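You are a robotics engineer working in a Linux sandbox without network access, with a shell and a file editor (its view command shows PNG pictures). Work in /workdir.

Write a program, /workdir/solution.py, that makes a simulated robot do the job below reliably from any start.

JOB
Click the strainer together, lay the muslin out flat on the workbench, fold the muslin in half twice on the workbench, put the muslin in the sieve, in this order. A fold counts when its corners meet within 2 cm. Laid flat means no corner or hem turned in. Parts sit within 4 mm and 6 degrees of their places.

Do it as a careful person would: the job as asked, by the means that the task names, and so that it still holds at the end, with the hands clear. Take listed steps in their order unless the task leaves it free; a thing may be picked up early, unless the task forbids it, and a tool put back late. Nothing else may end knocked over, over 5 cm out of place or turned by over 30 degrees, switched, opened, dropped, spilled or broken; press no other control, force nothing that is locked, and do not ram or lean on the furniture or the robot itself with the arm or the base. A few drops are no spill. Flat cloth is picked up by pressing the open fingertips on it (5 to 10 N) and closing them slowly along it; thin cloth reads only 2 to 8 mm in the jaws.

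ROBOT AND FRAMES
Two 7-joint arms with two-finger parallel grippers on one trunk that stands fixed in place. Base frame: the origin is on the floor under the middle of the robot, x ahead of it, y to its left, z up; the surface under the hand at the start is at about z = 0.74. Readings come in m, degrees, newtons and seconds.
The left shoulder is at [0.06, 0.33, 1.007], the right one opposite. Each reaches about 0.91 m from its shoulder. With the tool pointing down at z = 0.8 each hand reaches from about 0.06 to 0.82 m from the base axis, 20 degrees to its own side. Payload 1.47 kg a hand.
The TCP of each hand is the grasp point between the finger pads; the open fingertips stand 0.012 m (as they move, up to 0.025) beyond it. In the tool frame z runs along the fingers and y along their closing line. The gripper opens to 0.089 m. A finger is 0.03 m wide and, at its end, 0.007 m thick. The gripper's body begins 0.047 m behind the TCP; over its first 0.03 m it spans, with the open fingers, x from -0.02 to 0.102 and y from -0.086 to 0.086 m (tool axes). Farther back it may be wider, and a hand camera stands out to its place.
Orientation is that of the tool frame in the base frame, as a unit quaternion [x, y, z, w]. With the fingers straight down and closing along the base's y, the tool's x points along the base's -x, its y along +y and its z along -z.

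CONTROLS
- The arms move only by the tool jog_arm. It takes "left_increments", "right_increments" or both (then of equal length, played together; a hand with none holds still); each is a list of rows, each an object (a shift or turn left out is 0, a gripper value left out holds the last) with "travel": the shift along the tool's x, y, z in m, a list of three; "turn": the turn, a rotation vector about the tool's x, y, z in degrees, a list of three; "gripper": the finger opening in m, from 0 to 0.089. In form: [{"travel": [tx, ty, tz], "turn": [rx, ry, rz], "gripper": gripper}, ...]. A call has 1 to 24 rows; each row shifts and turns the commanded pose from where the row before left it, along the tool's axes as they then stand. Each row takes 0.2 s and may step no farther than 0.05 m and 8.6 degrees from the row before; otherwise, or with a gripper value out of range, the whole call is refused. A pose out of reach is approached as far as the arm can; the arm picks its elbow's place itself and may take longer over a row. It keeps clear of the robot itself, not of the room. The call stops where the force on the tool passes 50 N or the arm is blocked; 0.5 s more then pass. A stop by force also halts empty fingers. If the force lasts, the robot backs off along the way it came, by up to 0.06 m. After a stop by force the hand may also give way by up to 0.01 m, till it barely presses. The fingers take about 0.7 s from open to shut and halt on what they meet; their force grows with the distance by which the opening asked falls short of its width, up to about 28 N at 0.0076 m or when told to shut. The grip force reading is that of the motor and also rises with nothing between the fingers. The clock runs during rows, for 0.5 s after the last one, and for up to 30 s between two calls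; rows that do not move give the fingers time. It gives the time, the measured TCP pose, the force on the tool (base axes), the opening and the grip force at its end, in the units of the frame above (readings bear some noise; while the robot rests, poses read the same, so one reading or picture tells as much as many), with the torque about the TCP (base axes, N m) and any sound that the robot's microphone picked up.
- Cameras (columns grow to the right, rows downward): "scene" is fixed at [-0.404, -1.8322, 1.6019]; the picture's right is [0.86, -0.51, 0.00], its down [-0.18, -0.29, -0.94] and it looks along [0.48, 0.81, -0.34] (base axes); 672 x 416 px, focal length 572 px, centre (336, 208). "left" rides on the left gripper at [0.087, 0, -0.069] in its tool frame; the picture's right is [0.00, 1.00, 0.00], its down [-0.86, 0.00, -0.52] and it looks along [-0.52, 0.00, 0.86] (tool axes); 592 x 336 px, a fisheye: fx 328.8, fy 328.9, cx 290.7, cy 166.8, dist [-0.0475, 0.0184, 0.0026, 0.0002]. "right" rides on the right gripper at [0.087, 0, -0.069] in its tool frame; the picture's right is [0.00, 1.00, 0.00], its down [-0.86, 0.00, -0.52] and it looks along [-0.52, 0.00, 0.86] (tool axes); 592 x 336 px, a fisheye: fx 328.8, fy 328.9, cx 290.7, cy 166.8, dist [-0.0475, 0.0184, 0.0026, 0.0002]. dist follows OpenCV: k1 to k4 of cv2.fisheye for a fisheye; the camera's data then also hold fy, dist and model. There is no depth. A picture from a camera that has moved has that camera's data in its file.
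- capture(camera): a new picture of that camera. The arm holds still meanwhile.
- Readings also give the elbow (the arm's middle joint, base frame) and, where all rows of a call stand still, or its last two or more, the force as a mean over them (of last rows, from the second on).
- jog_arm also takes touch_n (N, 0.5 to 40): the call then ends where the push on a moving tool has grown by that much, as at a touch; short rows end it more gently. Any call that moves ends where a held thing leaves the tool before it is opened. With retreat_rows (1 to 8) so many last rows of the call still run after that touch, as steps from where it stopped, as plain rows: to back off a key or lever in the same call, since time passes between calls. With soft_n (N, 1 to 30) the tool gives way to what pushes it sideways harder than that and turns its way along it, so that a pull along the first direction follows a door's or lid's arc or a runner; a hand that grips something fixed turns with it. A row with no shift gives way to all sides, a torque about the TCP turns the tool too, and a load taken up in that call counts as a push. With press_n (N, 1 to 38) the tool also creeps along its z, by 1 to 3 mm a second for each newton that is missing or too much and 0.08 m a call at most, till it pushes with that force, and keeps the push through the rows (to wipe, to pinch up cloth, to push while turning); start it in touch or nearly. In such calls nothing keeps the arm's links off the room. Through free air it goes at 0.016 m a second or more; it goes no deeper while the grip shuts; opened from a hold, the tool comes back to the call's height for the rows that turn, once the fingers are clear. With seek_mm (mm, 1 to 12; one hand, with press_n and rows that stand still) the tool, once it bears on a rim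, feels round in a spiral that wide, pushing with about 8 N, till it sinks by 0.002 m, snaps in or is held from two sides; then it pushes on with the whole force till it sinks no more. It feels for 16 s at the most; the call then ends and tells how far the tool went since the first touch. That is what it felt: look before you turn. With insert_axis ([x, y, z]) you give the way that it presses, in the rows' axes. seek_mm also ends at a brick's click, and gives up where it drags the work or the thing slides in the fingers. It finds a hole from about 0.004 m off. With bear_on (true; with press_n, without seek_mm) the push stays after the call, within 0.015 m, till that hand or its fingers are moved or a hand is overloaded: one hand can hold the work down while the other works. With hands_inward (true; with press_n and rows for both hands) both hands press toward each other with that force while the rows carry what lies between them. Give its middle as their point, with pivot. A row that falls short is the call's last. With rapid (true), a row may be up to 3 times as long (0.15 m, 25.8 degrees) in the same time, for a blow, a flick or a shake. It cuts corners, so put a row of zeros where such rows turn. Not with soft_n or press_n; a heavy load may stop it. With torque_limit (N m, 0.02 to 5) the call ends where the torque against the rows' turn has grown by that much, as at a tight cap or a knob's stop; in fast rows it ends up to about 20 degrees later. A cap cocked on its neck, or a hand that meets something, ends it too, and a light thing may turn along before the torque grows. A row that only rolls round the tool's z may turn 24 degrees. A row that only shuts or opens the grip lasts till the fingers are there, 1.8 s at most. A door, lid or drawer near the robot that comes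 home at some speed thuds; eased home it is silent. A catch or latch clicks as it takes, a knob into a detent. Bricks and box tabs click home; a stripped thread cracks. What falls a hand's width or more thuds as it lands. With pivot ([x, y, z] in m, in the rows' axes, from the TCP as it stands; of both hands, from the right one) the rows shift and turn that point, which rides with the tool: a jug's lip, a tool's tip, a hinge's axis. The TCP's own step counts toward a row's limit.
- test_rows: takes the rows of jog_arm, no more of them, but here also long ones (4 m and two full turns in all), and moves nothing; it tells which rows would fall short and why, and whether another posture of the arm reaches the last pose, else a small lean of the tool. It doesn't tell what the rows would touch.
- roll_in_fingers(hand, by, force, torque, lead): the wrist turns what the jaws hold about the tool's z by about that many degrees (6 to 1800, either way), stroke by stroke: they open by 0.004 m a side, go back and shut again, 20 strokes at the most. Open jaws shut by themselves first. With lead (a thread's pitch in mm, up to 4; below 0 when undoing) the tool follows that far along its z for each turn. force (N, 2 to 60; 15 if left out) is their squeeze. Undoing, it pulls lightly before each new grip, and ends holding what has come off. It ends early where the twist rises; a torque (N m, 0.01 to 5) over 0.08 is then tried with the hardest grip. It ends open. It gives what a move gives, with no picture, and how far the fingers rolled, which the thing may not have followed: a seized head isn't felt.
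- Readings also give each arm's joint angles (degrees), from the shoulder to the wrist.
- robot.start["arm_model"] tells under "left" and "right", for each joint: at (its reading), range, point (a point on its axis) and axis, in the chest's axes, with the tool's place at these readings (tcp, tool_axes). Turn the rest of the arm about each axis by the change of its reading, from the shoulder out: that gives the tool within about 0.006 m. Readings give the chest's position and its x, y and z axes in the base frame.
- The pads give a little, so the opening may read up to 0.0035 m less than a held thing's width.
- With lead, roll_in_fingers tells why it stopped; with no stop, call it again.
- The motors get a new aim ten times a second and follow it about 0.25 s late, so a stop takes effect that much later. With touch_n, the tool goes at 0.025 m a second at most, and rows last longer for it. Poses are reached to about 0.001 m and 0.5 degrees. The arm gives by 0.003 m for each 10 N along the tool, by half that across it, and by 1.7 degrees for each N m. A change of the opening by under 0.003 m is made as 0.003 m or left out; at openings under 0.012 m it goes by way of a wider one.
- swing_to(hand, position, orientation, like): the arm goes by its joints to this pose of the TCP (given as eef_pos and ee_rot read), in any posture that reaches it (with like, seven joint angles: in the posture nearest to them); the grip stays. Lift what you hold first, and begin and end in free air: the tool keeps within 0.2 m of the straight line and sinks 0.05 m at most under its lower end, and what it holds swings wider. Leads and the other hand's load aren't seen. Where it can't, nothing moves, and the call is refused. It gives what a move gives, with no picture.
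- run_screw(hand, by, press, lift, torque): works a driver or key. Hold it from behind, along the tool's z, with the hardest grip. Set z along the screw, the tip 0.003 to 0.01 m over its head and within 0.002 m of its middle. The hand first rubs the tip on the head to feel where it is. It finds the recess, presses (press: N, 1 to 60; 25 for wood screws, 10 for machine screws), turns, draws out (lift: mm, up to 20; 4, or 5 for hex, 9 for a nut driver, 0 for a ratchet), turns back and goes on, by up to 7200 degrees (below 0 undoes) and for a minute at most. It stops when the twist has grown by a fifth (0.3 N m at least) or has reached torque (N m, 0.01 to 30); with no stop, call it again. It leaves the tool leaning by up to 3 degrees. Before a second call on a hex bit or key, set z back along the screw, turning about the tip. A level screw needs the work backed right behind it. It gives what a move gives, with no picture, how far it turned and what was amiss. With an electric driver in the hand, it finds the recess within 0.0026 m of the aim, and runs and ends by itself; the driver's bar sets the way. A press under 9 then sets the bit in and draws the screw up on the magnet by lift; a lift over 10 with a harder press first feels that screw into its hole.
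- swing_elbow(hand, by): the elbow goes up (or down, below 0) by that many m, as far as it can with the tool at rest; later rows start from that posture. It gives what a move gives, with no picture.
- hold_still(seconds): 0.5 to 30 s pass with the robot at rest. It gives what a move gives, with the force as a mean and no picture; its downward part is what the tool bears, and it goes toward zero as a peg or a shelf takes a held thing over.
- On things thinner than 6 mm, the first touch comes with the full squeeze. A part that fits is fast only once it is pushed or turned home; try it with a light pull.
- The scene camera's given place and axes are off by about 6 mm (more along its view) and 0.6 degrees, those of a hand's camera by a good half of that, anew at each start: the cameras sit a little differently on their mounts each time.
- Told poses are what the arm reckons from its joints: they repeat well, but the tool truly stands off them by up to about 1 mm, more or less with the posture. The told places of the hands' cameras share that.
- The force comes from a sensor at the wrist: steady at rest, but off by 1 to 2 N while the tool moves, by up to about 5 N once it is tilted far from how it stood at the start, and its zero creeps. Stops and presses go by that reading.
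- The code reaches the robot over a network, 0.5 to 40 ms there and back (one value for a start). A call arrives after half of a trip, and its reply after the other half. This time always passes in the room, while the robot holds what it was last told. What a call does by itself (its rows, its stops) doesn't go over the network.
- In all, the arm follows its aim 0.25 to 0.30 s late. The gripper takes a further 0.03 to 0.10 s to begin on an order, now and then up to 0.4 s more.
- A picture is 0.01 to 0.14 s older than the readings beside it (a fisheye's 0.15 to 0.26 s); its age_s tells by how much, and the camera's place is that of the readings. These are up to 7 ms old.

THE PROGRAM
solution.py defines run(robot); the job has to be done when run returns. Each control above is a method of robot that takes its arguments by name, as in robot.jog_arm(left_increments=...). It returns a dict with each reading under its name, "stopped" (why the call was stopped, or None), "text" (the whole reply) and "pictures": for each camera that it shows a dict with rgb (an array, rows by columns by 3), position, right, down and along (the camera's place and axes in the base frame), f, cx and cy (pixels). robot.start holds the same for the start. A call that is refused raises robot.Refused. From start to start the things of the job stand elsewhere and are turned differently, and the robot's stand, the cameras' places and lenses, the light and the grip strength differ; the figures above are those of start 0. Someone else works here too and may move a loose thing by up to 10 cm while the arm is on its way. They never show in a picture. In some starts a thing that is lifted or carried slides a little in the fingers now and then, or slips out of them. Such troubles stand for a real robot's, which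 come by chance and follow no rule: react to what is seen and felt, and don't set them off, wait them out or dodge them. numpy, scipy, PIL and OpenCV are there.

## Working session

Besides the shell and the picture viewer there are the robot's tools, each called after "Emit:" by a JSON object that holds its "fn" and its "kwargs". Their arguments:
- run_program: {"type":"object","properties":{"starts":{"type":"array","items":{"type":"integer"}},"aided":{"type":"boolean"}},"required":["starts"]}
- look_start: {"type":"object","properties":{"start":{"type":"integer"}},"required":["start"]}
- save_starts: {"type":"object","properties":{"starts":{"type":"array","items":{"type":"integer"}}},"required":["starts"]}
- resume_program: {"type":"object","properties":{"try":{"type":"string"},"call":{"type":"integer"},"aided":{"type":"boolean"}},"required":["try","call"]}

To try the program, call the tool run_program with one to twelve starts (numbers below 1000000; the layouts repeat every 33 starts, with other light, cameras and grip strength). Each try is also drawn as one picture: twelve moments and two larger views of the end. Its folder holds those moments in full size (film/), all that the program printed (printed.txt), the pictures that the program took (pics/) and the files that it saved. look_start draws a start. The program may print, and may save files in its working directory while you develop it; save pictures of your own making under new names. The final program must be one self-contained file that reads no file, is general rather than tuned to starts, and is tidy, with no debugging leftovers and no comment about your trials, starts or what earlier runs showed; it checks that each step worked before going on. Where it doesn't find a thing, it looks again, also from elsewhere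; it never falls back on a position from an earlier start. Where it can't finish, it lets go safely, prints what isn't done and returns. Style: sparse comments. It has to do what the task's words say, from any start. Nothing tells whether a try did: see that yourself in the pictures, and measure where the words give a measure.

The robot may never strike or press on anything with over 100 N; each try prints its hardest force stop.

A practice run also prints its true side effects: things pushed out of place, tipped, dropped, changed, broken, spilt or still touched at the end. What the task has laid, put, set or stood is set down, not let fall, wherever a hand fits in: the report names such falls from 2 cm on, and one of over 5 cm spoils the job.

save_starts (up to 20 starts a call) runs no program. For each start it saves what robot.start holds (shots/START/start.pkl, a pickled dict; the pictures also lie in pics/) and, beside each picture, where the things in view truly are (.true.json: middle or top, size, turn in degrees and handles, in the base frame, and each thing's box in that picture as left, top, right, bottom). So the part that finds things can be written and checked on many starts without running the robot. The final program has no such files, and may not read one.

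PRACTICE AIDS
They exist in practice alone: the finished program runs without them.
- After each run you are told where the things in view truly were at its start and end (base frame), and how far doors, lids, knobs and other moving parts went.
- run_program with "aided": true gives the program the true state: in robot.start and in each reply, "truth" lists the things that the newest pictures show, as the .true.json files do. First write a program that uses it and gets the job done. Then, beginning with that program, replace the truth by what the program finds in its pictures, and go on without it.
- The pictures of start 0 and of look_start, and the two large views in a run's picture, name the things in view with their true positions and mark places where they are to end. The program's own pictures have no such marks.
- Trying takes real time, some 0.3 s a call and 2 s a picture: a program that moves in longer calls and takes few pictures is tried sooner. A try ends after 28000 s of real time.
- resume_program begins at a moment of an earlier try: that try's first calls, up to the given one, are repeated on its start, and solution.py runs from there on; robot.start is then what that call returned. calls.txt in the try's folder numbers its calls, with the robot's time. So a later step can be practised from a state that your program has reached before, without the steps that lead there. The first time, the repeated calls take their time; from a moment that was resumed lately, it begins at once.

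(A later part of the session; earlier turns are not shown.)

```bash
cd /workdir && cat src/g_cloth.py src/y_run.py src/z_dev.py
```

```text
# ---------------------------------------------------------------- the muslin

# The fingertips' way through each fold: x, y and z from its end, then the roll and the yaw of the hand.
# The yaw keeps the loose corners of the second fold from sagging under.
FOLDS = [[(-0.255, 0, 0.050, -10, 0), (-0.203, 0, 0.104, 12, 0), (-0.147, 0, 0.136, 28, 0), (-0.100, 0, 0.114, 30, 0),
          (-0.052, 0, 0.079, 30, 0), (-0.015, 0, 0.040, 26, 0), (0.000, 0, 0.012, 20, 0)],
         [(-0.262, 0, 0.030, -15, 0), (-0.200, 0, 0.060, 18, 12), (-0.122, 0, 0.090, 28, 18), (-0.068, 0.004, 0.092, 28, 18),
          (-0.031, 0.010, 0.068, 26, 15), (-0.013, 0.012, 0.035, 22, 10), (-0.002, 0.001, 0.012, 20, 0)]]
SHAPES = np.array([(1, 1), (1, 0.5), (0.5, 0.5)]) * SIDE
SPAN = 0.141
OVERHANGS = (0.007, 0.0095, 0.026)
Corner = namedtuple('Corner', 'p inward doubt')
Hem = namedtuple('Hem', 'start end askew doubt')


def fingers_at(point, R, opening=0.0):
    return Pose(np.asarray(point) - R[:, 2] * tip(opening), R, opening)


def edgewise(point, side, roll, opening=0.0, yaw=0):
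    """The near fingertip at the point, the camera inward, the fingers pointing ahead for a roll below 0."""
    near_shoulder = max(0, point[1] * side - np.interp(point[0], [0.23, 0.28, 0.36], [0.130, 0.155, 0.25]))
    R = spin(yaw) @ turn([side * np.degrees(near_shoulder / WRIST), 0, 0]) @ ori(90 * side, 0, -roll * side)
    return fingers_at(point - R[:, 1] * side * opening / 2, R, opening)


class Sheet:
    """The muslin as it lies: its outline, and the least rectangle round that, with the long side first."""

    def __init__(self, mask):
        self.mask, self.depth, self.inside = mask, depth_in(mask), xyz(GRID[mask], BENCH)
        self.area = mask.sum() * CELL ** 2
        rim = max(cv2.findContours(np.uint8(mask), cv2.RETR_EXTERNAL, cv2.CHAIN_APPROX_NONE)[0], key=len)[:, 0]
        self.rim = xyz(GRID[rim[:, 1], rim[:, 0]], BENCH)
        centre, size, yaw = cv2.minAreaRect(np.float32(self.rim[:, :2] * 1000))
        self.p, self.size = xyz(np.array(centre) / 1000, BENCH), np.sort(size)[::-1] / 1000
        self.yaw = wrap(yaw + 90 * (size[1] > size[0]), 180)
        self.box = lattice([-0.5, 0.5], [-0.5, 0.5], [0]) * xyz(self.size, 0) @ spin(self.yaw).T + self.p
        self.gaps = norm(self.box[:, None] - self.rim).min(1)

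    def is_folded(self, times):
        """Whether it has the size of so many true folds, with every corner out."""
        excess = self.size - SHAPES[times]
        return -0.012 < excess.min() and excess.max() < 0.019 and self.gaps.max() < 0.018 and self.area > 0.9 * self.size.prod()

    def end(self, direction, y=None):
        """The middle of the far (1) or near (-1) hem, or its point at this y."""
        points = self.inside if y is None else self.inside[np.abs(self.inside[:, 1] - y) < 0.02]
        band = points[points[:, 0] * direction > (points[:, 0] * direction).max() - 0.04]
        inner = (band[:, 0] * direction).min() * direction
        return np.array([2 * band[:, 0].mean() - inner, np.percentile(band[:, 1], [2, 98]).mean(), BENCH])

    @cached_property
    def corners(self):
        """The points of the outline that may be corners of the cloth."""
        shares = np.array([sample(cv2.filter2D(np.float32(self.mask), -1, disc(r) / disc(r).sum()), cell_of(self.rim))
                           for r in (0.02, 0.04, 0.07)])
        sharp = shares[:2].mean(0)
        found = []
        for i in np.argsort(sharp):
            if sharp[i] < 0.42 and all(norm(self.rim[i] - other.p) > 0.05 for other in found):
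                near = self.inside[norm(self.inside - self.rim[i]) < 0.04]
                found.append(Corner(self.rim[i], unit(near.mean(0) - self.rim[i]), np.abs(shares[:, i] - 0.27).sum()))
        return found

    def hems(self):
        """The pairs of corners that may be the ends of one straight hem with the cloth on its left, the surest first."""
        found = []
        for a, b in permutations(self.corners, 2):
            length = norm(b.p - a.p)
            bulge = ((self.rim - a.p) @ np.cross(unit(b.p - a.p), UP)).max()
            bay = norm(np.linspace(a.p, b.p, 20)[:, None] - self.rim).min(1).max()
            if 0.27 < length < SIDE + 0.02 and bulge < 0.03:
                askew = wrap(heading(b.p - a.p) + 90)
                found.append(Hem(a, b, askew, a.doubt + b.doubt + 3 * abs(length - SIDE) + 5 * max(bulge, bay)))
        return sorted(found, key=lambda hem: hem.doubt + 0.12 * (abs(hem.askew) > 55))

    def hold_near(self, point, R, opening):
        """The pose nearest to the point that has both fingertips on the cloth."""
        tips = np.outer([-1, 1], R[:, 1] * (opening / 2 + 0.003))
        room = sample(self.depth, cell_of(self.inside[:, None] + tips)).min(1)
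        best = (norm(self.inside - point) + 100 * np.maximum(0.012 - opening / 12 - room, 0)).argmin()
        return fingers_at(self.inside[best] + R[:, 0] * np.clip(R[2, 0] / 15, -0.012, 0.012), R, opening)


class Muslin:
    """Spreads and folds the muslin in the middle of the bench, between the strainer and the board."""

    def __init__(self, rig, bench):
        self.rig, self.bench = rig, bench
        self.sides = {rig.left: 1, rig.right: -1}
        self.edge = bench.front
        left = bench.board.place(PLANK.points)[:, 1].min() - SIDE / 2 - 0.02
        self.middle = min(max(0, bench.side + 0.385), left)
        self.place = np.array([self.edge + 0.19, self.middle, BENCH])
        self.strainer = np.array([self.edge + 0.102, np.clip(self.middle - 0.36, bench.side + 0.07, bench.side + 0.115)])
        self.last_seen = xyz(GRID[bench.heap].mean(0), BENCH) if bench.heap.any() else self.place
        self.folds, self.turned, self.covered = 0, 0.0, 0.0
        self.misses, self.one_layer = 0, OPEN
        bench.heap[:] = False

    @property
    def overhang(self):
        return OVERHANGS[self.folds] + 0.003 * (self.misses % 3)

    def run(self):
        attempt(self.rig, self.place_strainer, 4)
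        if not any(attempt(self.rig, self.advance, 5, self.place_strainer) for _ in range(16)):
            raise Failed('the muslin does not stay flat and folded')
        if self.covered < 0.55:
            raise Failed('the muslin lies bunched in the sieve')

    def advance(self):
        """Takes the next step from the state that the cloth is seen in; tells whether that was the last."""
        rig, side = self.rig, self.bench.side
        sheet = self.find()
        if sheet.rim[:, 0].min() < self.edge + 0.006:
            self.push(sheet, np.array([0.065, 0, 0]), 0)
            return False
        folds = next((n for n in range(self.folds, -1, -1) if sheet.is_folded(n)), None)
        log('STATE', folds); _S['N'] = _S.get('N', 0) + (folds is None); assert _S['N'] < _S.get('most', 6)  #D
        self.folds = folds or 0
        if folds is None:
            self.spread(sheet)
        elif folds == 0:
            self.fold(self.line_up(sheet, self.middle), {rig.left: SPAN, rig.right: -SPAN})
        elif folds == 1:
            y = max(np.interp(self.edge, [0.28, 0.38], [-0.07, -0.16]), side + 0.345)
            self.fold(self.line_up(sheet, y), {rig.right: 0.003})
        else:
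            self.strainer = np.array([max(self.edge + 0.125, 0.48), side + 0.125])
            self.place_strainer()
            self.transfer(self.line_up(self.find(), max(-0.05, side + 0.385)))
        return folds == 2

    def find_strainer(self):
        bench = self.bench
        self.rig.right.loosen()
        for shift, height in (0, 0.24), (0, 0.32), (0.15, 0.32):
            views = self.rig.right.look_round(bench.tray.p + [0, shift, 0], height, (-85, 85))
            if tray := find_square(TRAY, views, BENCH + TRAY_SEAT, 'xyw'):
                check(tray)  #D
                bench.tray, bench.basin = tray, Body(BASIN, xyz(tray.p, BENCH), tray.R)
                return views
        raise Failed('the strainer is not found')

    def place_strainer(self):
        goal = Body(TRAY, xyz(self.strainer, BENCH + TRAY_SEAT), np.eye(3))
        park(self.rig.left)
        for _ in range(3):
            self.find_strainer()
            if norm(self.bench.tray.p - goal.p) < 0.012:
                return
            drag(self.rig.right, self.bench.tray, goal)
            self.bench.tray = goal
        raise Failed('the strainer is not where it was put')

    def look(self, target=None):
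        """The muslin as both hands see it from above."""
        rig, bench = self.rig, self.bench
        target = self.place if target is None else target
        rig.glide({arm: arm.within_reach(raised(arm.pose, max(0, BENCH + 0.19 - arm.p[2]))) for arm in rig.arms})
        for arm in rig.arms:
            arm.loosen()
        rig.glide({arm: arm.within_reach(look_pose(target, 0.52, 90 * side, -16)) for arm, side in self.sides.items()})
        views = [rig.left.look(), rig.right.picture()]
        seen = agreed(top_views(views, 'cloth', BENCH + 0.002, [bench.tray, bench.basin, bench.board], 0.35)) > 0.5
        seen &= (cv2.dilate(bench.floor, disc(0.004)) < BENCH + 0.002) & (GRID > [bench.front + 0.002, bench.side]).all(-1)
        found = patches(seen, 0.025)
        if not found:
            raise Failed('the muslin is not seen')
        sheet = Sheet(max(found, key=np.sum))
        self.turned = self.turned * bool(self.folds) + wrap(sheet.yaw - self.turned * bool(self.folds), 90)
        cloth('look', sheet.p[:2].round(3), sheet.size.round(3), 'yaw %.1f area %.3f' % (sheet.yaw, sheet.area / SIDE ** 2), (sheet.gaps * 1000).round())  #D
        return sheet

    def find(self):
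        """Looks about till the muslin is well in view."""
        for target in self.last_seen, self.place + [0.15, -0.25, 0], self.place + [0.1, 0.1, 0]:
            with suppress(Failed):
                sheet = self.look(target)
                self.last_seen = self.place
                return sheet if norm(sheet.p - target) < 0.115 else self.look(sheet.p)
        raise Failed('the muslin is not found')

    def follow(self, steps, step=0.04, **options):
        """Moves the hands together through steps that give a pose for each."""
        return self.rig.go({arm: [poses[arm] for poses in steps] for arm in steps[0]}, step, **options)

    def lift(self, arms, by):
        self.follow([{arm: raised(arm.pose, by) for arm in arms}], 0.02)

    def check_held(self, arms):
        if min(arm.opening for arm in arms) < 0.001:
            raise Failed('the muslin is not in the fingers')

    def touch_down(self, poses, force):
        """Brings the fingertips down on the cloth."""
        self.rig.glide({arm: arm.within_reach(raised(poses[arm], 0.16)) if arm in poses else arm.rest for arm in self.sides})
        self.follow([{arm: raised(pose, 0.04) for arm, pose in poses.items()}], 0.025)
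        self.follow([{arm: raised(pose, 0.014) for arm, pose in poses.items()}], 0.005, touch_n=4)
        for arm, pose in poses.items():
            arm.move(raised(pose, -0.008), step=0.002, touch_n=force)
            if arm.p[2] > pose.p[2] + 0.016:
                raise Failed('the fingers did not come down on the muslin')

    def slide(self, poses, shifts, by=0.0, force=3):
        """Slides the cloth over the bench under the fingertips."""
        self.touch_down(poses, 1.5)
        count = 3 + int(max(norm(shifts).max() / 0.012, abs(by) / 5))
        self.rig.play({arm: [Pose(arm.p + shift * t, spin(by * t) @ arm.R) for t in np.linspace(0, 1, count)]
                       for arm, shift in zip(poses, np.array(shifts))}, press_n=force)
        self.turned += by
        self.lift(poses, 0.06)

    def palms(self, x, y, shift):
        """Both hands side by side on the cloth, leaning as far as the reach needs."""
        poses = {}
        for arm, side in self.sides.items():
            for pitch in 0, 12, -12, 24:
                pose = poses[arm] = fingers_at((x, y + side * 0.112, BENCH), ori(180, pitch), 0.06)
                if arm.reaches(raised(pose, 0.06), raised(pose._replace(p=pose.p + shift), 0.06)):
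                    break
        return poses

    def push(self, sheet, shift, by):
        """Shifts the cloth and turns it about its middle, keeping it flat."""
        if sheet.size[1] > 0.25 and sheet.area > 0.88 * sheet.size.prod():
            poses = self.palms(sheet.p[0] + 0.09 * np.sign(shift[0]), sheet.p[1], shift)
            return self.slide(poses, [shift + (spin(by) - np.eye(3)) @ (pose.p - sheet.p) for pose in poses.values()], by)
        arm = self.rig.right
        yaw = arm.outward(sheet.p) - by / 2
        yaw += wrap(sheet.yaw + 90 - yaw, 180 if sheet.size[0] > 0.25 else 90)
        self.slide({arm: sheet.hold_near(sheet.inside.mean(0), ori(yaw), OPEN)}, [shift], by * 1.04)

    def on_corner(self, arm, sheet, corner, opening, pitches):
        """A cost and a pose with both fingertips on the corner and the hand's camera over the cloth."""
        options = []
        for twist, pitch in lattice(range(-60, 61, 20), pitches):
            pose = sheet.hold_near(corner.p, ori(heading(-corner.inward) + twist, pitch), opening)
            options.append((self.bench.tightness(raised(pose, 0.012)) / 800 + (abs(twist) + 2 * abs(pitch)) / 600, pose))
        options.sort(key=lambda option: option[0])
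        usable = ((cost + corner.doubt, pose) for cost, pose in options if arm.reaches(pose, raised(pose, 0.06)))
        return next(usable, (np.inf, None))

    def spread(self, sheet):
        """Hangs the cloth out by the two ends of a hem if one shows; otherwise draws it open."""
        self.bench.map_obstacles()
        log('corners', [((c.p[:2] * 1000).round().astype(int).tolist(), round(heading(c.inward)), round(c.doubt, 2)) for c in sheet.corners])  #D
        for hem in sheet.hems():
            log('hem', hem.start.p, hem.end.p, hem.askew, hem.doubt)  #D
            if hem.doubt > 0.75:
                break
            if abs(hem.askew) < 55:
                if not self.draw_to_edge(hem):
                    break
                self.scoop({arm: self.middle + side * SPAN for arm, side in self.sides.items()})
                return self.hang_and_lay(0, 0.05)
            ends = sorted(hem[:2], key=lambda corner: -corner.p[1])
            poses = {arm: self.on_corner(arm, sheet, corner, 0.05, [0])[1] for arm, corner in zip(self.sides, ends)}
            if all(poses.values()):
                self.pinch(poses)
                return self.hang_and_lay(20, -0.02)
        self.pull_out(sheet)

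    def draw_to_edge(self, hem):
        """Slides the hem just over the front edge, if the hands have room for that."""
        middles = np.linspace((hem.start.p + hem.end.p) / 2, (self.edge - self.overhang, self.middle, BENCH), 8)
        now, *_, goal = stages = [Body(None, p, spin(a)) for p, a in zip(middles, np.linspace(hem.askew, 0, 8))]
        poses = {}
        for arm, side in self.sides.items():
            for span, pitch in lattice([0.12, 0.105, 0.09, 0.07], [0, 12, 24]):
                R = turn([0, -pitch, 0]) @ ori(hem.askew + 225 - 45 * side)
                poses[arm] = fingers_at(now.place([0.038, side * span, 0]), R)
                way = [carried(raised(poses[arm], 0.012), now, stage) for stage in stages]
                if max(map(self.bench.tightness, way)) < 100 and arm.reaches(raised(poses[arm], 0.06)):
                    break
            else:
                return False
        self.slide(poses, [carried(pose, now, goal).p - pose.p for pose in poses.values()], -hem.askew)
        return True

    def pull_out(self, sheet):
        """Draws the cloth by one corner across the middle of the bench."""
        options = []
        for corner in sheet.corners:
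            for arm in self.rig.arms:
                cost, pose = self.on_corner(arm, sheet, corner, 0, (0, 12, -12, -20, 24, 36))
                for side in 1, -1:
                    goal = self.place + [-0.05, side * 0.14, 0]
                    ahead = unit(goal - sheet.p) @ unit(corner.p - sheet.p)
                    options.append((cost - 0.5 * ahead - norm(goal - sheet.p), arm, pose, goal))
        cost, arm, pose, goal = min(options, key=lambda option: option[0], default=[np.inf] * 4)
        if cost == np.inf:
            raise Failed('no corner of the muslin can be reached')
        self.slide({arm: pose}, [xyz(goal - pose.p, 0)], force=5)

    def pinch(self, poses):
        self.touch_down(poses, 3)
        closing = np.r_[1, 1, np.linspace(1, 0, 13), 0, 0]
        self.rig.play({arm: [arm.pose._replace(opening=pose.opening * c) for c in closing] for arm, pose in poses.items()},
                      press_n=7)
        self.check_held(poses)

    def hang_and_lay(self, splay, end):
        """Lifts the cloth by the held corners, draws it taut and lays it down from the far hem on."""
        rig = self.rig

        def hands(x, z, roll=0, opening=0.0):
            points = {arm: (self.edge + x, self.middle + side * half, BENCH + z) for arm, side in self.sides.items()}
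            return {arm: edgewise(points[arm], side, roll, yaw=splay * side)._replace(opening=opening)
                    for arm, side in self.sides.items()}

        half = min(norm(rig.left.p - rig.right.p) / 2, SPAN - splay / 1500)
        self.follow([{arm: Pose(arm.p + [0.03, 0, 0.04], arm.R) for arm in rig.arms}], 0.02)
        rig.glide(hands(0.20, 0.17), 0.025)
        rig.glide(hands(0.25, 0.35), 0.025)
        half = 0.16
        taut = self.follow([hands(0.25, 0.35)], 0.0015, touch_n=2)
        half = (rig.left.p[1] - rig.right.p[1]) / 2 - 0.003
        log('taut', taut, half), snap()  #D
        far = min(0.45, 0.77 - self.edge)
        self.follow([hands(far, 0.335, -24), hands(far - 0.07, 0.27, -24), hands(0.11, 0.05, -15), hands(end, 0.006, -15)], 0.018)
        self.follow([hands(end, 0.006, -15, 0.04)] * 4 + [hands(end - 0.02, 0.02, -15, 0.04), hands(end - 0.02, 0.08, 0, 0.04)], 0.015)

    def line_up(self, sheet, y):
        """Brings the hem to be folded, or at last the four corners, just over the front edge."""
        for slack in np.linspace(0.004, 0.007, 7):
            by = (0, 90, 225)[self.folds] - self.turned
            centre = sheet.p if self.folds == 2 or abs(by) > 15 else sheet.end(1) - toward(-by) * SIDE / 2
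            shift = np.array([self.edge + SIDE / (8 ** 0.5 if self.folds == 2 else 2) - self.overhang, y, BENCH]) - centre
            log('line up', shift, by)  #D
            if abs(by) > 15:
                shift = self.place + [0.015 if self.folds < 2 else -0.04, 0, 0] - centre
            elif abs(shift[0]) + abs(np.radians(by)) * (0.08, 0.04, 0.02)[self.folds] < slack and abs(shift[1]) < 0.02:
                return sheet
            self.push(sheet, shift, by)
            sheet = self.look()
            if abs(sheet.area / SHAPES[self.folds].prod() - 1) > 0.25:
                raise Failed('the muslin has lost its shape')
        raise Failed('the muslin does not line up with the edge')

    def scoop(self, places):
        """Gets one finger under what hangs over the edge, lifts it level and shuts the other finger on it."""
        def hands(x, z, opening=0.085):
            return {arm: edgewise((self.edge + x, y, BENCH + z), self.sides[arm], -33, opening) for arm, y in places.items()}

        for arm in self.sides:
            arm.unwind()
        _S['robot'].capture(camera='scene'), cloth('before scoop')  #D
        for arm, pose in hands(-0.012, 0.14).items():
            arm.swing_to(pose)
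        low = np.interp(self.edge, [0.24, 0.27], [-0.026, -0.032])
        self.follow([hands(-0.02 - self.overhang / 2, 0), hands(-0.016, low + 0.005), hands(-0.002, low)], 0.02)
        steps = [hands(-0.002, z) for z in np.r_[np.linspace(low, 0.004, 9), 0.004]]
        steps += [hands(0.003, 0.004, opening) for opening in np.r_[0.085, np.linspace(0.085, 0, 12), 0, 0]]
        self.rig.play({arm: [poses[arm] for poses in steps] for arm in places})
        snap('right', 'scene')  #D
        self.misses += 1
        self.check_held(places)
        thickness = min(arm.opening for arm in places)
        if not self.folds:
            self.one_layer = min(self.one_layer, thickness)
        elif thickness < self.one_layer + 0.00015 * self.folds ** 2:
            raise Failed('not every layer of the muslin is in the fingers')
        self.misses = 0

    def fold(self, sheet, spans):
        """Takes the near hem over onto the far one; the spans are the hands' distances from its middle."""
        def hand(arm, x, y, z, roll, yaw):
            # Two hands keep the hem taut, and the left one leads a little against the bias of the weave.
            point = ends[arm] + [x, y, z] + np.array([0.004, 0.0025, 0.065 * z]) * self.sides[arm] * (len(spans) - 1)
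            poses = [edgewise(point, self.sides[arm], less, yaw=yaw) for less in range(roll, -17, -2)]
            return next(filter(arm.reaches, poses), poses[0])

        def hands(*step, opening=0.0):
            return {arm: hand(arm, *step)._replace(opening=opening) for arm in spans}

        ends = {arm: sheet.end(1, sheet.end(1)[1] + span) for arm, span in spans.items()}
        for end in ends.values():
            overhang = self.edge + SIDE - end[0]
            end[0] -= overhang + 0.012
        log('fold', list(ends.values()))  #D
        self.scoop({arm: sheet.end(-1)[1] + span for arm, span in spans.items()})
        path = FOLDS[self.folds]
        self.follow([hands(*step) for step in path], 0.015)
        snap('right', 'scene')  #D
        self.check_held(spans)
        self.folds += 1
        gap = max(arm.opening for arm in spans) / 2 + 0.014
        self.follow([hands(*step, opening=gap) for step in [path[-1]] * 4 + [(0.03, 0, 0.016, 20, 0), (0.03, 0, 0.05, 20, 0)]], 0.01)
        self.follow([hands(-0.02, 0, 0.12, 0, 0, opening=gap)], 0.03)

    def transfer(self, sheet):
        """Lifts the folded cloth by its four corners and lays it along the diagonal of the sieve."""
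        empty = self.look_in_sieve()
        arm, tray = self.rig.right, self.bench.tray
        R = spin(wrap(tray.yaw, 90) - 45)

        def over_bench(x, z):
            return edgewise((self.edge + x, y, BENCH + z), -1, -37)

        def over_sieve(along, z, roll):
            return fingers_at(tray.p + R @ [along - 0.010, 0, MESH + z], R @ ori(-90, 0, roll))

        y = sheet.box[sheet.box[:, 0].argmin(), 1]
        self.scoop({arm: y})
        arm.move(over_bench(0.01, 0.06), over_bench(0.09, 0.22), over_bench(0.18, 0.35),
                 over_sieve(0.135, 0.255, -35), over_sieve(0.115, 0.196, -35), over_sieve(0.056, 0.127, -42),
                 over_sieve(-0.023, 0.059, -42), over_sieve(-0.058, 0.025, -33), step=0.02)
        snap('right', 'scene')  #D
        self.check_held([arm])
        arm.grip(0.025)
        arm.move(Pose(arm.p - arm.R[:, 2] * 0.08, arm.R), step=0.015)
        self.covered = np.mean(self.look_in_sieve() > empty + 0.04)
        log('covered', self.covered), cloth('sieve')  #D
        if self.covered < 0.15:
            raise Failed('the muslin is not in the sieve')

    def look_in_sieve(self):
        """How yellow each spot of the sieve is; the cloth is more so than the mesh."""
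        views, tray = self.find_strainer(), self.bench.tray
        spots = tray.p + lattice(*[np.linspace(-0.1, 0.1, 51)] * 2, [MESH]) @ spin(wrap(tray.yaw, 90)).T
        return sample(np.fmin.reduce(top_views(views, 'yellow', spots[0, 2])), cell_of(spots))


def run(robot):
    rig = Rig(robot)
    bench = Bench(rig)
    left_to_do = ['click the strainer together', 'lay the muslin flat, fold it twice and put it in the sieve']
    try:
        for arm in rig.right, rig.left:
            attempt(rig, arm.unwind, 2)
        attempt(rig, bench.explore, 3)
        for job in Assembly, Muslin:
            job(rig, bench).run()
            left_to_do.pop(0)
    except Failed as trouble:
        print(f'not done: {"; ".join(left_to_do)} ({trouble})')
    finally:
        with suppress(Failed):
            let_go(rig)
            for arm in rig.arms:
                park(arm)


# ================= dev hooks
import pickle as _pk, time as _tm, traceback as _tb
np.set_printoptions(precision=4, suppress=True, linewidth=250, legacy='1.25')
_S = {'t': 0, 'truth': [], 'n': 0, 'calls': 0, 'all': {}}
_print = print
def log(*a):
    with open('log.txt', 'a') as f: _print('%6.1f #%d' % (_S['t'], _S['calls']), *a, file=f)
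def print(*a): _print(*a); log('PRINT', *a)
_NAMES = {'basin': 'catch basin', 'tray': 'mesh tray', 'leg': 'stand leg', 'plug': 'drain plug'}
def check(b, *a):
    T = [t for t in _S['truth'] if t['name'] == _NAMES[b.kind.name]]
    if not T: return log('CHECK', b.kind.name, b.centre, 'tilt %.0f m %.2f' % (b.tilt, b.match), *a)
    t = min(T, key=lambda t: norm(t['centre'] - b.centre))
    log('CHECK', b.kind.name, b.centre.round(3), 'err', ((b.centre - t['centre']) * 1000).round(1), 'tilt %.0f/%d' % (b.tilt, t['tilt']), 'yaw %.1f' % wrap(b.yaw - t['yaw'], 90) if b.kind in (TRAY, BASIN) else '', 'm %.2f' % b.match, *a)
def snap(*cams):
    for c in cams or ('scene',): _S['robot'].capture(camera=c)
    cloth('snap')
def true(name): return [t for t in _S['truth'] if t['name'] == name]
def cloth(*a):
    for m in _S['truth']:
        if m['name'] == 'muslin':
            c = np.array(m['own_corners']); log('CLOTH', *a, (c * 1000).round().astype(int).tolist(), 'top', m['top_z'], 'open', m['lies_open'], 'sides', (norm(c - np.roll(c, -1, 0)) * 1000).round().astype(int)); return c
MODEL = {'left': {'at': [122.15, -31.5, -97.94, 101.9, -32.36, 75.69, -148.24], 'range': [[-175.0, 175.0], [-116.0, 118.0], [-175.0, 175.0], [-3.0, 181.0], [-175.0, 175.0], [-95.0, 178.0], [-175.0, 175.0]], 'point': [[0.06, 0.33, 0.0], [0.06, 0.33, 0.0], [0.1415, 0.4596, 0.2498], [0.1888, 0.4372, 0.246], [0.5066, 0.2894, 0.2251], [0.5066, 0.2894, 0.2251], [0.5714, 0.2495, 0.1282]], 'axis': [[0.0, 0.0, -1.0], [0.8467, -0.5321, 0.0], [-0.278, -0.4424, -0.8527], [0.3325, 0.7885, -0.5175], [-0.8245, 0.5094, 0.2464], [0.5259, 0.8505, 0.0016], [-0.0015, -0.0009, 1.0]], 'slides': [False, False, False, False, False, False, False], 'tcp': [0.5717, 0.2497, -0.0216], 'tool_axes': [[-1.0, -0.0004, -0.0015], [-0.0004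, 1.0, 0.0009], [0.0015, 0.0009, -1.0]]}, 'right': {'at': [82.83, -23.05, -51.71, 124.88, -18.96, 70.91, -140.16], 'range': [[-175.0, 175.0], [-116.0, 118.0], [-175.0, 175.0], [-3.0, 181.0], [-175.0, 175.0], [-95.0, 178.0], [-175.0, 175.0]], 'point': [[0.06, -0.33, 0.0], [0.06, -0.33, 0.0], [0.0457, -0.4438, 0.2696], [0.0903, -0.4193, 0.2823], [0.3732, -0.2157, 0.2395], [0.3732, -0.2157, 0.2395], [0.4315, -0.167, 0.1425]], 'axis': [[0.0, 0.0, 1.0], [-0.9922, 0.1249, 0.0], [-0.0489, -0.3884, 0.9202], [-0.5246, 0.794, 0.3073], [0.7252, 0.6058, -0.3272], [-0.6411, 0.7675, 0.0002], [-0.0003, 0.0, -1.0]], 'slides': [False, False, False, False, False, False, False], 'tcp': [0.4315, -0.167, -0.0073], 'tool_axes': [[-1.0, -0.0005, 0.0003], [-0.0005, 1.0, 0.0001], [-0.0003, 0.0, -1.0]]}}
class _Spy:
    def __init__(s, robot):
        _S['robot'] = s; s.r = robot; s.start = dict(robot.start); s.Refused = robot.Refused; s.last = dict(robot.start)
        if 'arm_model' not in s.start: s.start.update(s.hold_still(seconds=0.5), arm_model=MODEL)
    def __getattr__(s, name):
        def f(**k):
            r = getattr(s.r, name)(**k); _S['calls'] += 1
            s.last.update(r); _S['t'] = s.last['time']
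            if r.get('truth'): _S['truth'] = r['truth']; _S['all'].update({t['name']: t for t in r['truth']})
            extra = [l[:150] for l in r['text'].split('\n') if not l.startswith(('time', 'left_', 'right_', 'chest', 'right joints', 'left joints', 'truth', 'taken', 'stops so far', 'head pan')) and 'as much as was asked' not in l]
            if name in ('jog_arm', 'swing_to'):
                for h in HANDS:
                    if h + '_increments' in k or k.get('hand') == h:
                        log('   .', h[0], np.array(r[h + '_eef_pos']), np.round(r[h + '_joint angles']).astype(int), 'F', r[h + '_contact_force'], 'g', r[h + '_opening'], r[h + '_grip_force'], {a: b for a, b in k.items() if a[-2:] in ('_n', 'mm')} or '')
            if extra: log('!!', extra)
            if name == 'capture':
                _S['n'] += 1; _pk.dump((r['pictures'][k['camera']], {a: b for a, b in s.last.items() if a != 'pictures'}), open('cap_%03d_%s.pkl' % (_S['calls'], k['camera']), 'wb'))
            return r
        return f
_run = run
def run(robot):
    t = _tm.time()
    try: _run(_Spy(robot))
    except Exception as e: log(_tb.format_exc()); _print('EXC', repr(e))
    log('END wall %.0f cpu %.0f' % (_tm.time() - t, _tm.process_time()))
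```

```bash
cd /workdir && cat src/a_base.py src/d_arm.py src/e_bench.py
```

```text
"""Clicks the strainer together, lays the muslin flat, folds it twice and puts it in the sieve."""
from collections import namedtuple
from contextlib import suppress
from functools import cache, cached_property
from itertools import permutations

import cv2
import numpy as np
from scipy import ndimage
from scipy.spatial.transform import Rotation

HANDS = ('left', 'right')
BENCH = 0.74
BOARD = BENCH + 0.009
OPEN = 0.089
UP = np.array([0.0, 0.0, 1.0])
DOWN = np.diag([-1.0, 1.0, -1.0])
WRIST = 0.247
CAMERA = np.array([0.087, 0.0, -0.069])


class Failed(Exception):
    """A step did not work."""


class Short(Failed):
    """An arm did not get where it was sent."""


# ---------------------------------------------------------------- geometry

def norm(v):
    return np.linalg.norm(v, axis=-1)


def unit(v):
    v = np.asarray(v, float)
    return v / np.maximum(norm(v), 1e-12)[..., None]


def xyz(p, z):
    p = np.asarray(p, float)[..., :2]
    return np.concatenate([p, np.broadcast_to(z, p.shape[:-1])[..., None]], -1)


def heading(v):
    return np.degrees(np.arctan2(v[1], v[0]))


def toward(degrees):
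    return np.array([np.cos(np.radians(degrees)), np.sin(np.radians(degrees)), 0.0])


def wrap(degrees, period=360):
    return (degrees + period / 2) % period - period / 2


def turn(vector):
    return cv2.Rodrigues(np.radians(np.asarray(vector, float)))[0]


def turn_of(R):
    return Rotation.from_matrix(R).as_rotvec(degrees=True)


def spin(degrees):
    return turn(UP * degrees)


def swing(a, b):
    """Rotation vector of the shortest turn from direction a to direction b."""
    axis = np.cross(a, b)
    return unit(axis) * np.degrees(np.arctan2(norm(axis), np.dot(a, b)))


def ori(yaw, pitch=0.0, roll=0.0):
    return spin(yaw) @ DOWN @ turn([0, pitch, 0]) @ turn([roll, 0, 0])


def tip(opening):
    """How far the fingertips stand beyond the TCP."""
    return np.sqrt(0.055 ** 2 - (0.0355 - (OPEN - opening) / 2) ** 2) - 0.030


def lattice(*axes):
    return np.stack(np.meshgrid(*axes, indexing='ij'), -1).reshape(-1, len(axes)).astype(float)


def cylinder(radius, *heights):
    return np.array([toward(a) * radius + UP * z for z in heights for a in range(0, 360, 15)])


def slab(half, *heights):
    return lattice([-half, half], [-half, half], heights)


class Kind:
    """A sort of part: convex pieces about its z axis, its colour, and the tilts it can rest at."""

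    def __init__(self, name, colour, pieces, rests=(0,)):
        self.name, self.colour, self.pieces, self.rests = name, colour, pieces, rests
        self.points = np.concatenate(pieces)
        self.length = self.points[:, 2].max()


BASIN = Kind('basin', 'blue', [slab(0.110, 0, 0.036)])
TRAY = Kind('tray', 'green', [slab(0.112, 0.014, 0.048)])
LEG = Kind('leg', 'white', [cylinder(0.008, 0, 0.022), cylinder(0.011, 0.022, 0.070), cylinder(0.0055, 0.070, 0.082)],
           (0, 90))
PLUG = Kind('plug', 'red', [cylinder(0.008, 0, 0.010), cylinder(0.015, 0.010, 0.015), cylinder(0.0075, 0.015, 0.034)],
            (0, 52, 113))
PLANK = Kind('board', 'tan', [lattice([-0.1825, 0.1825], [-0.125, 0.125], [0.008, 0.009])])
HAND = Kind('hand', None, [lattice([-0.02, 0.02], [-0.06, 0.06], [-0.05, 0.03]), cylinder(0.075, -0.12, -0.32),
                           lattice([-0.03, 0.125], [-0.095, 0.095], [-0.04, -0.13])])
RINGS = np.array([[-0.157, -0.097, 0], [-0.157, 0, 0], [-0.157, 0.097, 0], [-0.109, -0.051, 0], [-0.109, 0.051, 0]])
SOCKETS = np.r_[[[0, 0, 0.006]], slab(0.082, 0.006)]
TRAY_SEAT = 0.076
MESH = 0.018
SIDE = 0.33


class Body:
    def __init__(self, kind, p, R, match=0.0):
        self.kind, self.p, self.R, self.match = kind, np.asarray(p, float), R, match

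    def place(self, points):
        return np.asarray(points) @ self.R.T + self.p

    def moved(self, shift=(0, 0, 0), vector=(0, 0, 0)):
        T = turn(vector)
        return Body(self.kind, self.centre + shift + T @ (self.p - self.centre), T @ self.R, self.match)

    @property
    def centre(self):
        return self.p + self.axis * self.kind.length / 2

    @property
    def axis(self):
        return self.R[:, 2]

    @property
    def tilt(self):
        return np.degrees(np.arccos(np.clip(self.axis[2], -1, 1)))

    @property
    def yaw(self):
        return heading(self.R[:, 0])


# ---------------------------------------------------------------- moving

Pose = namedtuple('Pose', 'p R opening', defaults=(None,))


def raised(pose, by):
    return pose._replace(p=pose.p + UP * by)


def lean_and_yaw(R):
    lean = swing(-UP, R[:, 2])
    return lean, heading(-(turn(-lean) @ R)[:, 0])


def look_pose(target, distance, yaw, lean=0.0):
    """The hand pose whose camera sees the target along a ray that leans so far from the vertical."""
    R = ori(yaw, 25 - lean)
    return Pose(np.asarray(target) - R @ (turn([0, -25, 0]) @ UP * distance + CAMERA), R, OPEN)


class Rig:
    """The robot's controls and its latest readings."""

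    def __init__(self, robot):
        self.robot, self.read = robot, dict(robot.start)
        self.snapped = False
        self.arms = self.left, self.right = [Arm(self, name, robot.start['arm_model'][name]) for name in HANDS]

    def call(self, control, **arguments):
        try:
            reply = getattr(self.robot, control)(**arguments)
        except self.robot.Refused as refusal:
            raise Failed(f'{control} was refused: {refusal}')
        self.read.update(reply)
        self.snapped |= 'snap' in str(reply.get('heard'))
        return reply

    def play(self, paths, **options):
        """Runs one row per pose; tells whether a touch ended it."""
        rows = {arm.name + '_increments': arm.rows(path) for arm, path in paths.items()}
        for i in range(0, len(next(iter(paths.values()))), 24):
            reply = self.call('jog_arm', **{key: value[i:i + 24] for key, value in rows.items()}, **options)
            stopped = reply['stopped']
            if stopped and options and 'left the tool' not in stopped:
                return True
            if stopped:
                raise Failed(stopped)
            for arm, path in paths.items():
                if 'out of reach' in reply['text'] and norm(arm.p - path[:i + 24][-1].p) > 0.008:
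                    raise Short(f'the {arm.name} hand fell short')
        return False

    def go(self, ways, step=0.04, **options):
        """Moves each arm through its list of poses, all in step."""
        paths = {arm: [arm.pose] for arm in ways}
        for goals in zip(*ways.values()):
            legs = [(path, path[-1], goal, turn_of(goal.R @ path[-1].R.T)) for path, goal in zip(paths.values(), goals)]
            count = 1 + int(max(max(norm(b.p - a.p) / step, norm(vector) / 8) for _, a, b, vector in legs))
            for path, a, b, vector in legs:
                path += [Pose(a.p + (b.p - a.p) * t, turn(vector * t) @ a.R, b.opening) for t in np.arange(1, count + 1) / count]
        return self.play({arm: path[1:] for arm, path in paths.items()}, **options)

    def glide(self, goals, step=0.045):
        """Moves the arms together, each wrist turning the way that its range allows."""
        count = max(len(arm.between(arm.pose, goal, step)) for arm, goal in goals.items()) - 1
        self.play({arm: arm.between(arm.pose, goal, step, count)[1:] for arm, goal in goals.items()})


class Arm:
    def __init__(self, rig, name, model):
        self.rig, self.name, self.camera = rig, name, Camera()
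        chest, origin = np.array(rig.read['chest axes']), np.array(rig.read['chest position'])
        self.zero, self.limits = np.array(model['at']), np.array(model['range'])
        self.pivots, self.axes = model['point'] @ chest + origin, unit(model['axis'] @ chest)
        self.home = Pose(model['tcp'] @ chest + origin, (model['tool_axes'] @ chest).T)
        self.shoulder = self.pivots[0]
        self.rest = Pose(np.array([0.42, self.shoulder[1], BENCH + 0.33]), ori(180))

    p = property(lambda self: np.array(self.rig.read[self.name + '_eef_pos'], float))
    R = property(lambda self: Rotation.from_quat(self.rig.read[self.name + '_ee_rot']).as_matrix())
    pose = property(lambda self: Pose(self.p, self.R))
    opening = property(lambda self: self.rig.read[self.name + '_opening'])
    force = property(lambda self: np.array(self.rig.read[self.name + '_contact_force'], float))
    joints = property(lambda self: np.array(self.rig.read[self.name + '_joint angles'], float))
    holding = property(lambda self: 0.0003 < self.opening < 0.086 and self.rig.read[self.name + '_grip_force'] > 8)

    def hand(self):
        return Body(HAND, self.p, self.R)

    def forward(self, joints):
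        R, t, pivots, axes = np.eye(3), np.zeros(3), [], []
        for pivot, axis, angle in zip(self.pivots, self.axes, joints - self.zero):
            pivots.append(R @ pivot + t)
            axes.append(R @ axis)
            R = R @ turn(axis * angle)
            t = pivots[-1] - R @ pivot
        return R @ self.home.p + t, R @ self.home.R, np.array(pivots), np.array(axes)

    def posture(self, pose, spare=1.0):
        """Joint angles, elbow up, that reach the pose with room to spare, or None."""
        wrist = pose.p - pose.R[:, 2] * WRIST - self.shoulder
        if norm(wrist[:2]) < 0.11 * spare or norm((pose.p - self.shoulder)[:2]) < 0.205 or norm(wrist) > 0.73 - 0.01 * spare:
            return None
        q = np.array([heading(wrist) * np.sign(self.axes[0][2]), 10, 0, 115, 0, 55, 0.0])
        _, R, _, axes = self.forward(q)
        q[6] = wrap(lean_and_yaw(pose.R)[1] - lean_and_yaw(R)[1]) * np.sign(axes[6][2])
        ease = np.array([1, 1, 0.15, 1, 1, 1, 1])
        for _ in range(40):
            p, R, pivots, axes = self.forward(q)
            error = np.r_[pose.p - p, 0.2 * np.radians(turn_of(pose.R @ R.T))]
            if norm(error) < 5e-4:
                room = np.minimum(q - self.limits[:, 0], self.limits[:, 1] - q)
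                return q if (room > np.array([10, 10, 10, 4, 10, 10, 10]) * spare).all() else None
            J = np.c_[np.cross(axes, p - pivots), 0.2 * axes].T * ease
            change = np.degrees(ease * (J.T @ np.linalg.solve(J @ J.T + 2e-4 * np.eye(6), error)))
            q = q + change * min(1, 20 / np.abs(change).max())
        return None

    def reaches(self, *poses):
        return all(self.posture(pose) is not None for pose in poses)

    def leaned(self, point, R, beyond=0.0, room=0.0):
        """The pose with `point` so far beyond the TCP, leaning no more than the reach needs."""
        sideways = np.cross(unit(xyz(point - self.shoulder, 0)), UP)
        for lean in (0, 8, -8, 16, -16, 24, 32, 40, 48):
            tool = turn(sideways * lean) @ R
            pose = Pose(point - tool[:, 2] * beyond, tool)
            if self.reaches(pose, raised(pose, room)):
                return pose
        raise Failed(f'{np.round(point, 2)} is out of reach')

    def outward(self, point):
        """The yaw in the middle of the wrist's range over this point."""
        return heading(point[:2] - self.shoulder[:2]) + 180

    def yaw_at(self, joints):
        """The tool's yaw, counted on through the wrist's range without wrapping."""
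        _, R, _, axes = self.forward(joints * [1, 1, 1, 1, 1, 1, 0])
        rough = lean_and_yaw(R)[1] % 360 + joints[6] * np.sign(axes[6][2])
        return rough + wrap(lean_and_yaw(self.forward(joints)[1])[1] - rough)

    def between(self, start, goal, step, least=1):
        """Poses along the straight line that keep the wrist within its range."""
        postures = [self.joints if norm(start.p - self.p) < 0.1 else self.posture(start, 0), self.posture(goal, 0)]
        if any(q is None for q in postures):
            raise Failed(f'{np.round(goal.p, 2)} is out of reach')
        a, b = (np.r_[pose.p, lean_and_yaw(pose.R)[0], self.yaw_at(q)] for pose, q in zip((start, goal), postures))
        count = 1 + int(max(norm(b[:3] - a[:3]) / step, norm(b[3:] - a[3:]) / 7.5, least - 1))
        return [Pose(x[:3], turn(x[3:6]) @ ori(x[6]), goal.opening) for x in np.linspace(a, b, count, False)] + [goal]

    def rows(self, path):
        rows = []
        for a, b in zip([self.pose] + path, path):
            rows.append({'travel': (a.R.T @ (b.p - a.p)).tolist(), 'turn': turn_of(a.R.T @ b.R).tolist()})
            if b.opening is not None:
                rows[-1]['gripper'] = float(np.clip(b.opening, 0, OPEN))
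        return rows

    def move(self, *poses, **options):
        return self.rig.go({self: poses}, **options)

    def grip(self, opening):
        self.rig.call('jog_arm', **{self.name + '_increments': [{'gripper': float(opening)}]})

    def swing_to(self, pose):
        posture = self.posture(pose)
        self.rig.call('swing_to', hand=self.name, position=pose.p.tolist(),
                      orientation=Rotation.from_matrix(pose.R).as_quat().tolist(),
                      **({} if posture is None else {'like': posture.tolist()}))

    def unwind(self):
        """Brings the arm, high up, into its plain elbow-up posture."""
        for share, height in (0, 0.15), (0.2, 0.26), (0.2, 0.26):
            if self.p[2] < BENCH + height - 0.04:
                ease = self.forward(self.joints)[3][6] * (np.clip(self.joints[6], -135, 135) - self.joints[6]) * (share > 0)
                with suppress(Short):
                    self.move(Pose(xyz(self.p + (self.rest.p - self.p) * share, BENCH + height), turn(ease) @ self.R))
        for _ in range(2):
            with suppress(Failed):
                return self.swing_to(self.rest)
            with suppress(Short):
                self.move(Pose(xyz((self.p + self.rest.p) / 2, BENCH + 0.38), turn(-lean_and_yaw(self.R)[0] / 3) @ self.R))
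        self.swing_to(self.rest)

    def loosen(self):
        if abs(self.joints[0]) > 100 or abs(self.joints[2]) > 70 or self.joints[5] < 0:
            self.unwind()

    def within_reach(self, pose):
        """The pose, drawn in as far as the arm needs."""
        inward = xyz(self.rest.p, min(pose.p[2], self.rest.p[2])) - pose.p
        return next(filter(self.reaches, (pose._replace(p=pose.p + inward * t) for t in np.linspace(0, 1, 16))), pose)

    def travel(self, goal, over=BENCH + 0.19):
        """Goes up to a safe height, across, and down to the goal."""
        for last in (False, True):
            start, end = (raised(pose, max(0, over - pose.p[2])) for pose in (self.pose, goal))
            try:
                if start.p[2] > self.p[2] + 0.09:
                    self.move(start)
                return self.move(start, *self.between(start, self.within_reach(end), 0.045)[1:], goal, step=0.048)
            except Short:
                if last:
                    raise
                self.unwind()

    def press(self, force, rows=6, **options):
        """Pushes straight down."""
        self.rig.play({self: [self.pose] * rows}, press_n=force, insert_axis=(-self.R[2]).tolist(), **options)

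    def look(self, pose=None):
        if pose:
            self.travel(self.within_reach(pose))
        self.rig.call('hold_still', seconds=0.5)
        return self.picture()

    def picture(self):
        picture = self.rig.call('capture', camera=self.name)['pictures'][self.name]
        return View(picture, self.camera, self.p, self.R, self.opening)

    def look_round(self, point, height, rolls):
        """Pictures from above a point with the wrist rolled between them, so that the camera's offsets cancel."""
        rolls = sorted(rolls, reverse=self.yaw_at(self.joints) > self.outward(point))
        for lean in (0, 8, 16, 24, 32, 40):
            tilt = turn(np.cross(unit(xyz(point - self.shoulder, 0)), UP) * lean)
            poses = [Pose(point + tilt @ UP * height, tilt @ ori(self.outward(point) + roll), OPEN) for roll in rolls]
            poses = [pose._replace(p=np.maximum(pose.p, [0.31, -1, 0])) for pose in poses]
            if self.reaches(*poses, raised(poses[0], max(0, BENCH + 0.19 - poses[0].p[2]))):
                break
        views = [self.look(poses[0])]
        for change in np.diff(rolls):
            count = int(abs(change) / 23) + 1
            self.rig.call('jog_arm', **{self.name + '_increments': [{'turn': [0, 0, float(-change / count)]}] * count})
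            views.append(self.look())
        return views


# ---------------------------------------------------------------- the workbench

MARGINS = (0.0, 0.004, 0.010, 0.020)
HAND_BODY = np.concatenate([lattice(np.linspace(-0.02, 0.102, 9), np.linspace(-0.086, 0.086, 12), [-0.044, -0.08]),
                            lattice([0.115], [-0.03, 0, 0.03], [-0.06, -0.10]),
                            cylinder(0.056, -0.08, -0.10, -0.13, -0.16), cylinder(0.065, -0.19, -0.22, -0.25, -0.29)])


@cache
def hand_points(opening):
    """Points on the hand, in the tool frame, as it closes from this opening on a part."""
    fingers = [lattice([-0.015, 0, 0.015], side * (opening / 2 + np.array([0, thickness])), [z])
               for side in (-1, 1) for z, thickness in ((tip(max(opening - 0.016, 0)), 0.007), (0.0, 0.013), (-0.025, 0.024))]
    return np.concatenate(fingers + [HAND_BODY])


class Bench:
    """What lies where."""

    def __init__(self, rig):
        self.rig = rig
        self.floor = np.full(GRID.shape[:2], BENCH, np.float32)
        self.heap = np.zeros(GRID.shape[:2], bool)
        self.basin = self.tray = self.board = self.home = self.front = self.side = None
        self.parts, self.filled, self.maps, self.basin_views, self.searches = [], set(), [], [], 0

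    @property
    def seated(self):
        return [Body(LEG if i else PLUG, self.basin.place(SOCKETS[i]), np.eye(3)) for i in self.filled]

    def find_basin(self, arm, near):
        """Locates the basin from close above, and calibrates the hand's camera on it."""
        for shift in (0, 0.2, -0.15):
            far = arm.look(look_pose(xyz(near[:2] + [0, shift], BENCH), 0.46, 180, -6))
            basin = find_square(BASIN, [far], BENCH, 'xyw')
            if basin:
                views = self.basin_views = arm.look_round(basin.p, 0.22, (-120, 0, 120))
                close = find_square(BASIN, views, BENCH, 'xyw')
                if close and norm(close.p - basin.p) < 0.015:
                    self.basin = fit(close, views + [far], 'xyw', (12, 6, 3, 2), calibrate=True)
                    check(self.basin, arm.camera.offset * [1000, 1000, 1000, 1, 1, 1])  #D
                    return views + [far]
        raise Failed('the basin is not found')

    def draped(self):
        """The point of the basin's rim that the muslin hangs over, or None."""
        spots = lattice(*[np.arange(-0.1055, 0.106, 0.001)] * 2, [BASIN.length])
        spots = self.basin.place(spots[np.abs(spots).max(1) > 0.09])
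        spots = spots[sample(depth_in(~self.heap), cell_of(spots)) < 0.06]
        hits = sum(sample((1 - view.blue) * ramp(view.light, 0.1, 0.25) * view.clear, view.project(spots)) > 0.35
                   for view in self.basin_views)
        log('draped', len(spots), hits.sum())  #D
        return hits @ spots / hits.sum() if hits.sum() > 15 else None

    def survey(self, shift=0.0):
        """Pictures of the left half of the bench."""
        spots = [((0.42, 0.14), 265, 5), ((0.60, 0.26), 265, 0), ((0.42, 0.44), 270, 0), ((0.58, 0.58), 270, -5),
                 ((0.62, 0.38), 180, -22), ((0.38, 0.36), 180, 5), ((0.48, 0.44), 95, 15)]
        return [self.rig.left.look(look_pose((x, y + shift, BENCH), 0.46, yaw, lean)) for (x, y), yaw, lean in spots]

    def explore(self):
        right = self.find_basin(self.rig.right, np.array([0.46, -0.27]))
        right.append(self.rig.right.look(look_pose((0.66, -0.27, BENCH), 0.42, 180, -28)))
        self.home = self.basin
        for shift in (0, 0.1, -0.1):
            left = self.survey(shift)
            self.tray = find_square(TRAY, left, BOARD, 'xyzw')
            if self.tray:
                self.tray = fit(self.tray, left, calibrate=True)
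                self.board = find_board(left, self.tray, self.basin)
                if self.board:
                    break
        else:
            raise Failed('the tray on its board is not found')
        self.map_floor(left, right)
        self.take_stock(left)

    def map_floor(self, left, right):
        """The heights of all that stays put: bench, board, rings, and whatever else stands about."""
        blockers = [self.basin, self.tray]
        x, y, _ = self.basin.p
        self.front = find_rim(left + right, 0, (0.195, x - 0.06), (y, y + 0.9), blockers + [self.board])
        self.side = find_rim(right, 1, (y - 0.35, y - 0.06), (self.front, self.front + 0.6), blockers)
        check(self.tray), log('front', self.front, 'side', self.side, 'board', self.board.p, self.board.yaw)  #D

        blockers.append(self.board)
        pale = agreed(top_views(left + right, 'cloth', BENCH, blockers, 0.35)) > 0.5
        printed = np.fmax.reduce(top_views(left + right, 'blue', BENCH, blockers, 0.35)) > 0.8
        for patch in patches(pale & (GRID > [self.front + 0.1, self.side - 0.03]).all(-1), 0.03):
            log('patch', GRID[patch].mean(0), patch.sum() * CELL ** 2, printed[patch].mean())  #D
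            if printed[patch].mean() > 0.03:
                self.floor += np.minimum(patch * 0.045 + depth_in(patch) * 2.5, 0.28)
            else:
                self.heap |= patch
        self.floor[(GRID[..., 0] < self.front) | (GRID[..., 1] < self.side)] = BENCH - 0.001
        self.floor[GRID[..., 0] < 0.175] = BENCH + 0.045
        fill_hull(self.floor, cell_of(self.board.place(PLANK.points)), BOARD)
        for ring in self.board.place(RINGS):
            fill_hull(self.floor, cell_of(ring + cylinder(0.017, 0)), BENCH + 0.023)

    def take_stock(self, views):
        blockers = [self.tray] + self.seated
        self.parts = []
        for kind, count in ((PLUG, 1), (LEG, 4)):
            count -= sum(part.kind is kind for part in self.seated)
            self.parts += find_parts(kind, views, blockers, self.floor + self.heap * np.float32(0.06))[:count] if count else []
        [check(part) for part in self.parts]  #D

    def supports(self, part):
        """The heights that the part may be resting on."""
        inside = np.abs((part.centre - self.basin.p) @ self.basin.R)[:2].max() < 0.11
        return (BENCH + 0.005,) if inside else (BENCH, BOARD)

    def map_obstacles(self, but=None):
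        heights = self.floor.copy()
        if but is not self.basin:
            heights += self.heap * 0.06
            for piece in [BASIN.points, slab(0.104, 0.004)] + [s + cylinder(0.013, 0.021) for s in SOCKETS[1:]]:
                fill_hull(heights, cell_of(self.basin.place(piece)), BENCH + piece[:, 2].max())
        for body in [self.tray] + self.parts + (self.seated if but is not self.basin else []):
            for piece in body.kind.pieces if body is not but else ():
                layer = np.zeros_like(heights)
                fill_hull(layer, cell_of(body.place(piece)), body.place(piece)[:, 2].max())
                heights = np.maximum(heights, layer)
        self.maps = np.array([cv2.dilate(heights, disc(margin)) for margin in MARGINS])

    def overlap(self, points):
        """For each margin: how far the points would have to rise to be clear of everything."""
        column, row = np.clip(np.round(cell_of(points)).astype(int), 0, np.array(GRID.shape[1::-1]) - 1).T
        return (self.maps[:, row, column] - points[:, 2]).max(1)

    def free_spots(self, near, half):
        spots = lattice(np.arange(self.front + 0.09, 0.66, 0.035), np.arange(-0.1, 0.75, 0.035), [BENCH + 0.002])
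        around = lattice(*[np.linspace(-half, half, 7)] * 2, [0])
        return sorted((p for p in spots if self.overlap(around + p)[-1] < 0), key=lambda p: norm(p - near))

    def tightness(self, pose):
        """A cost for how near the hand comes to other things; infinite if it meets them."""
        return (0, 8, 30, 150, np.inf)[(self.overlap(hand_points(pose.opening) @ pose.R.T + pose.p) > 0).sum()]
```

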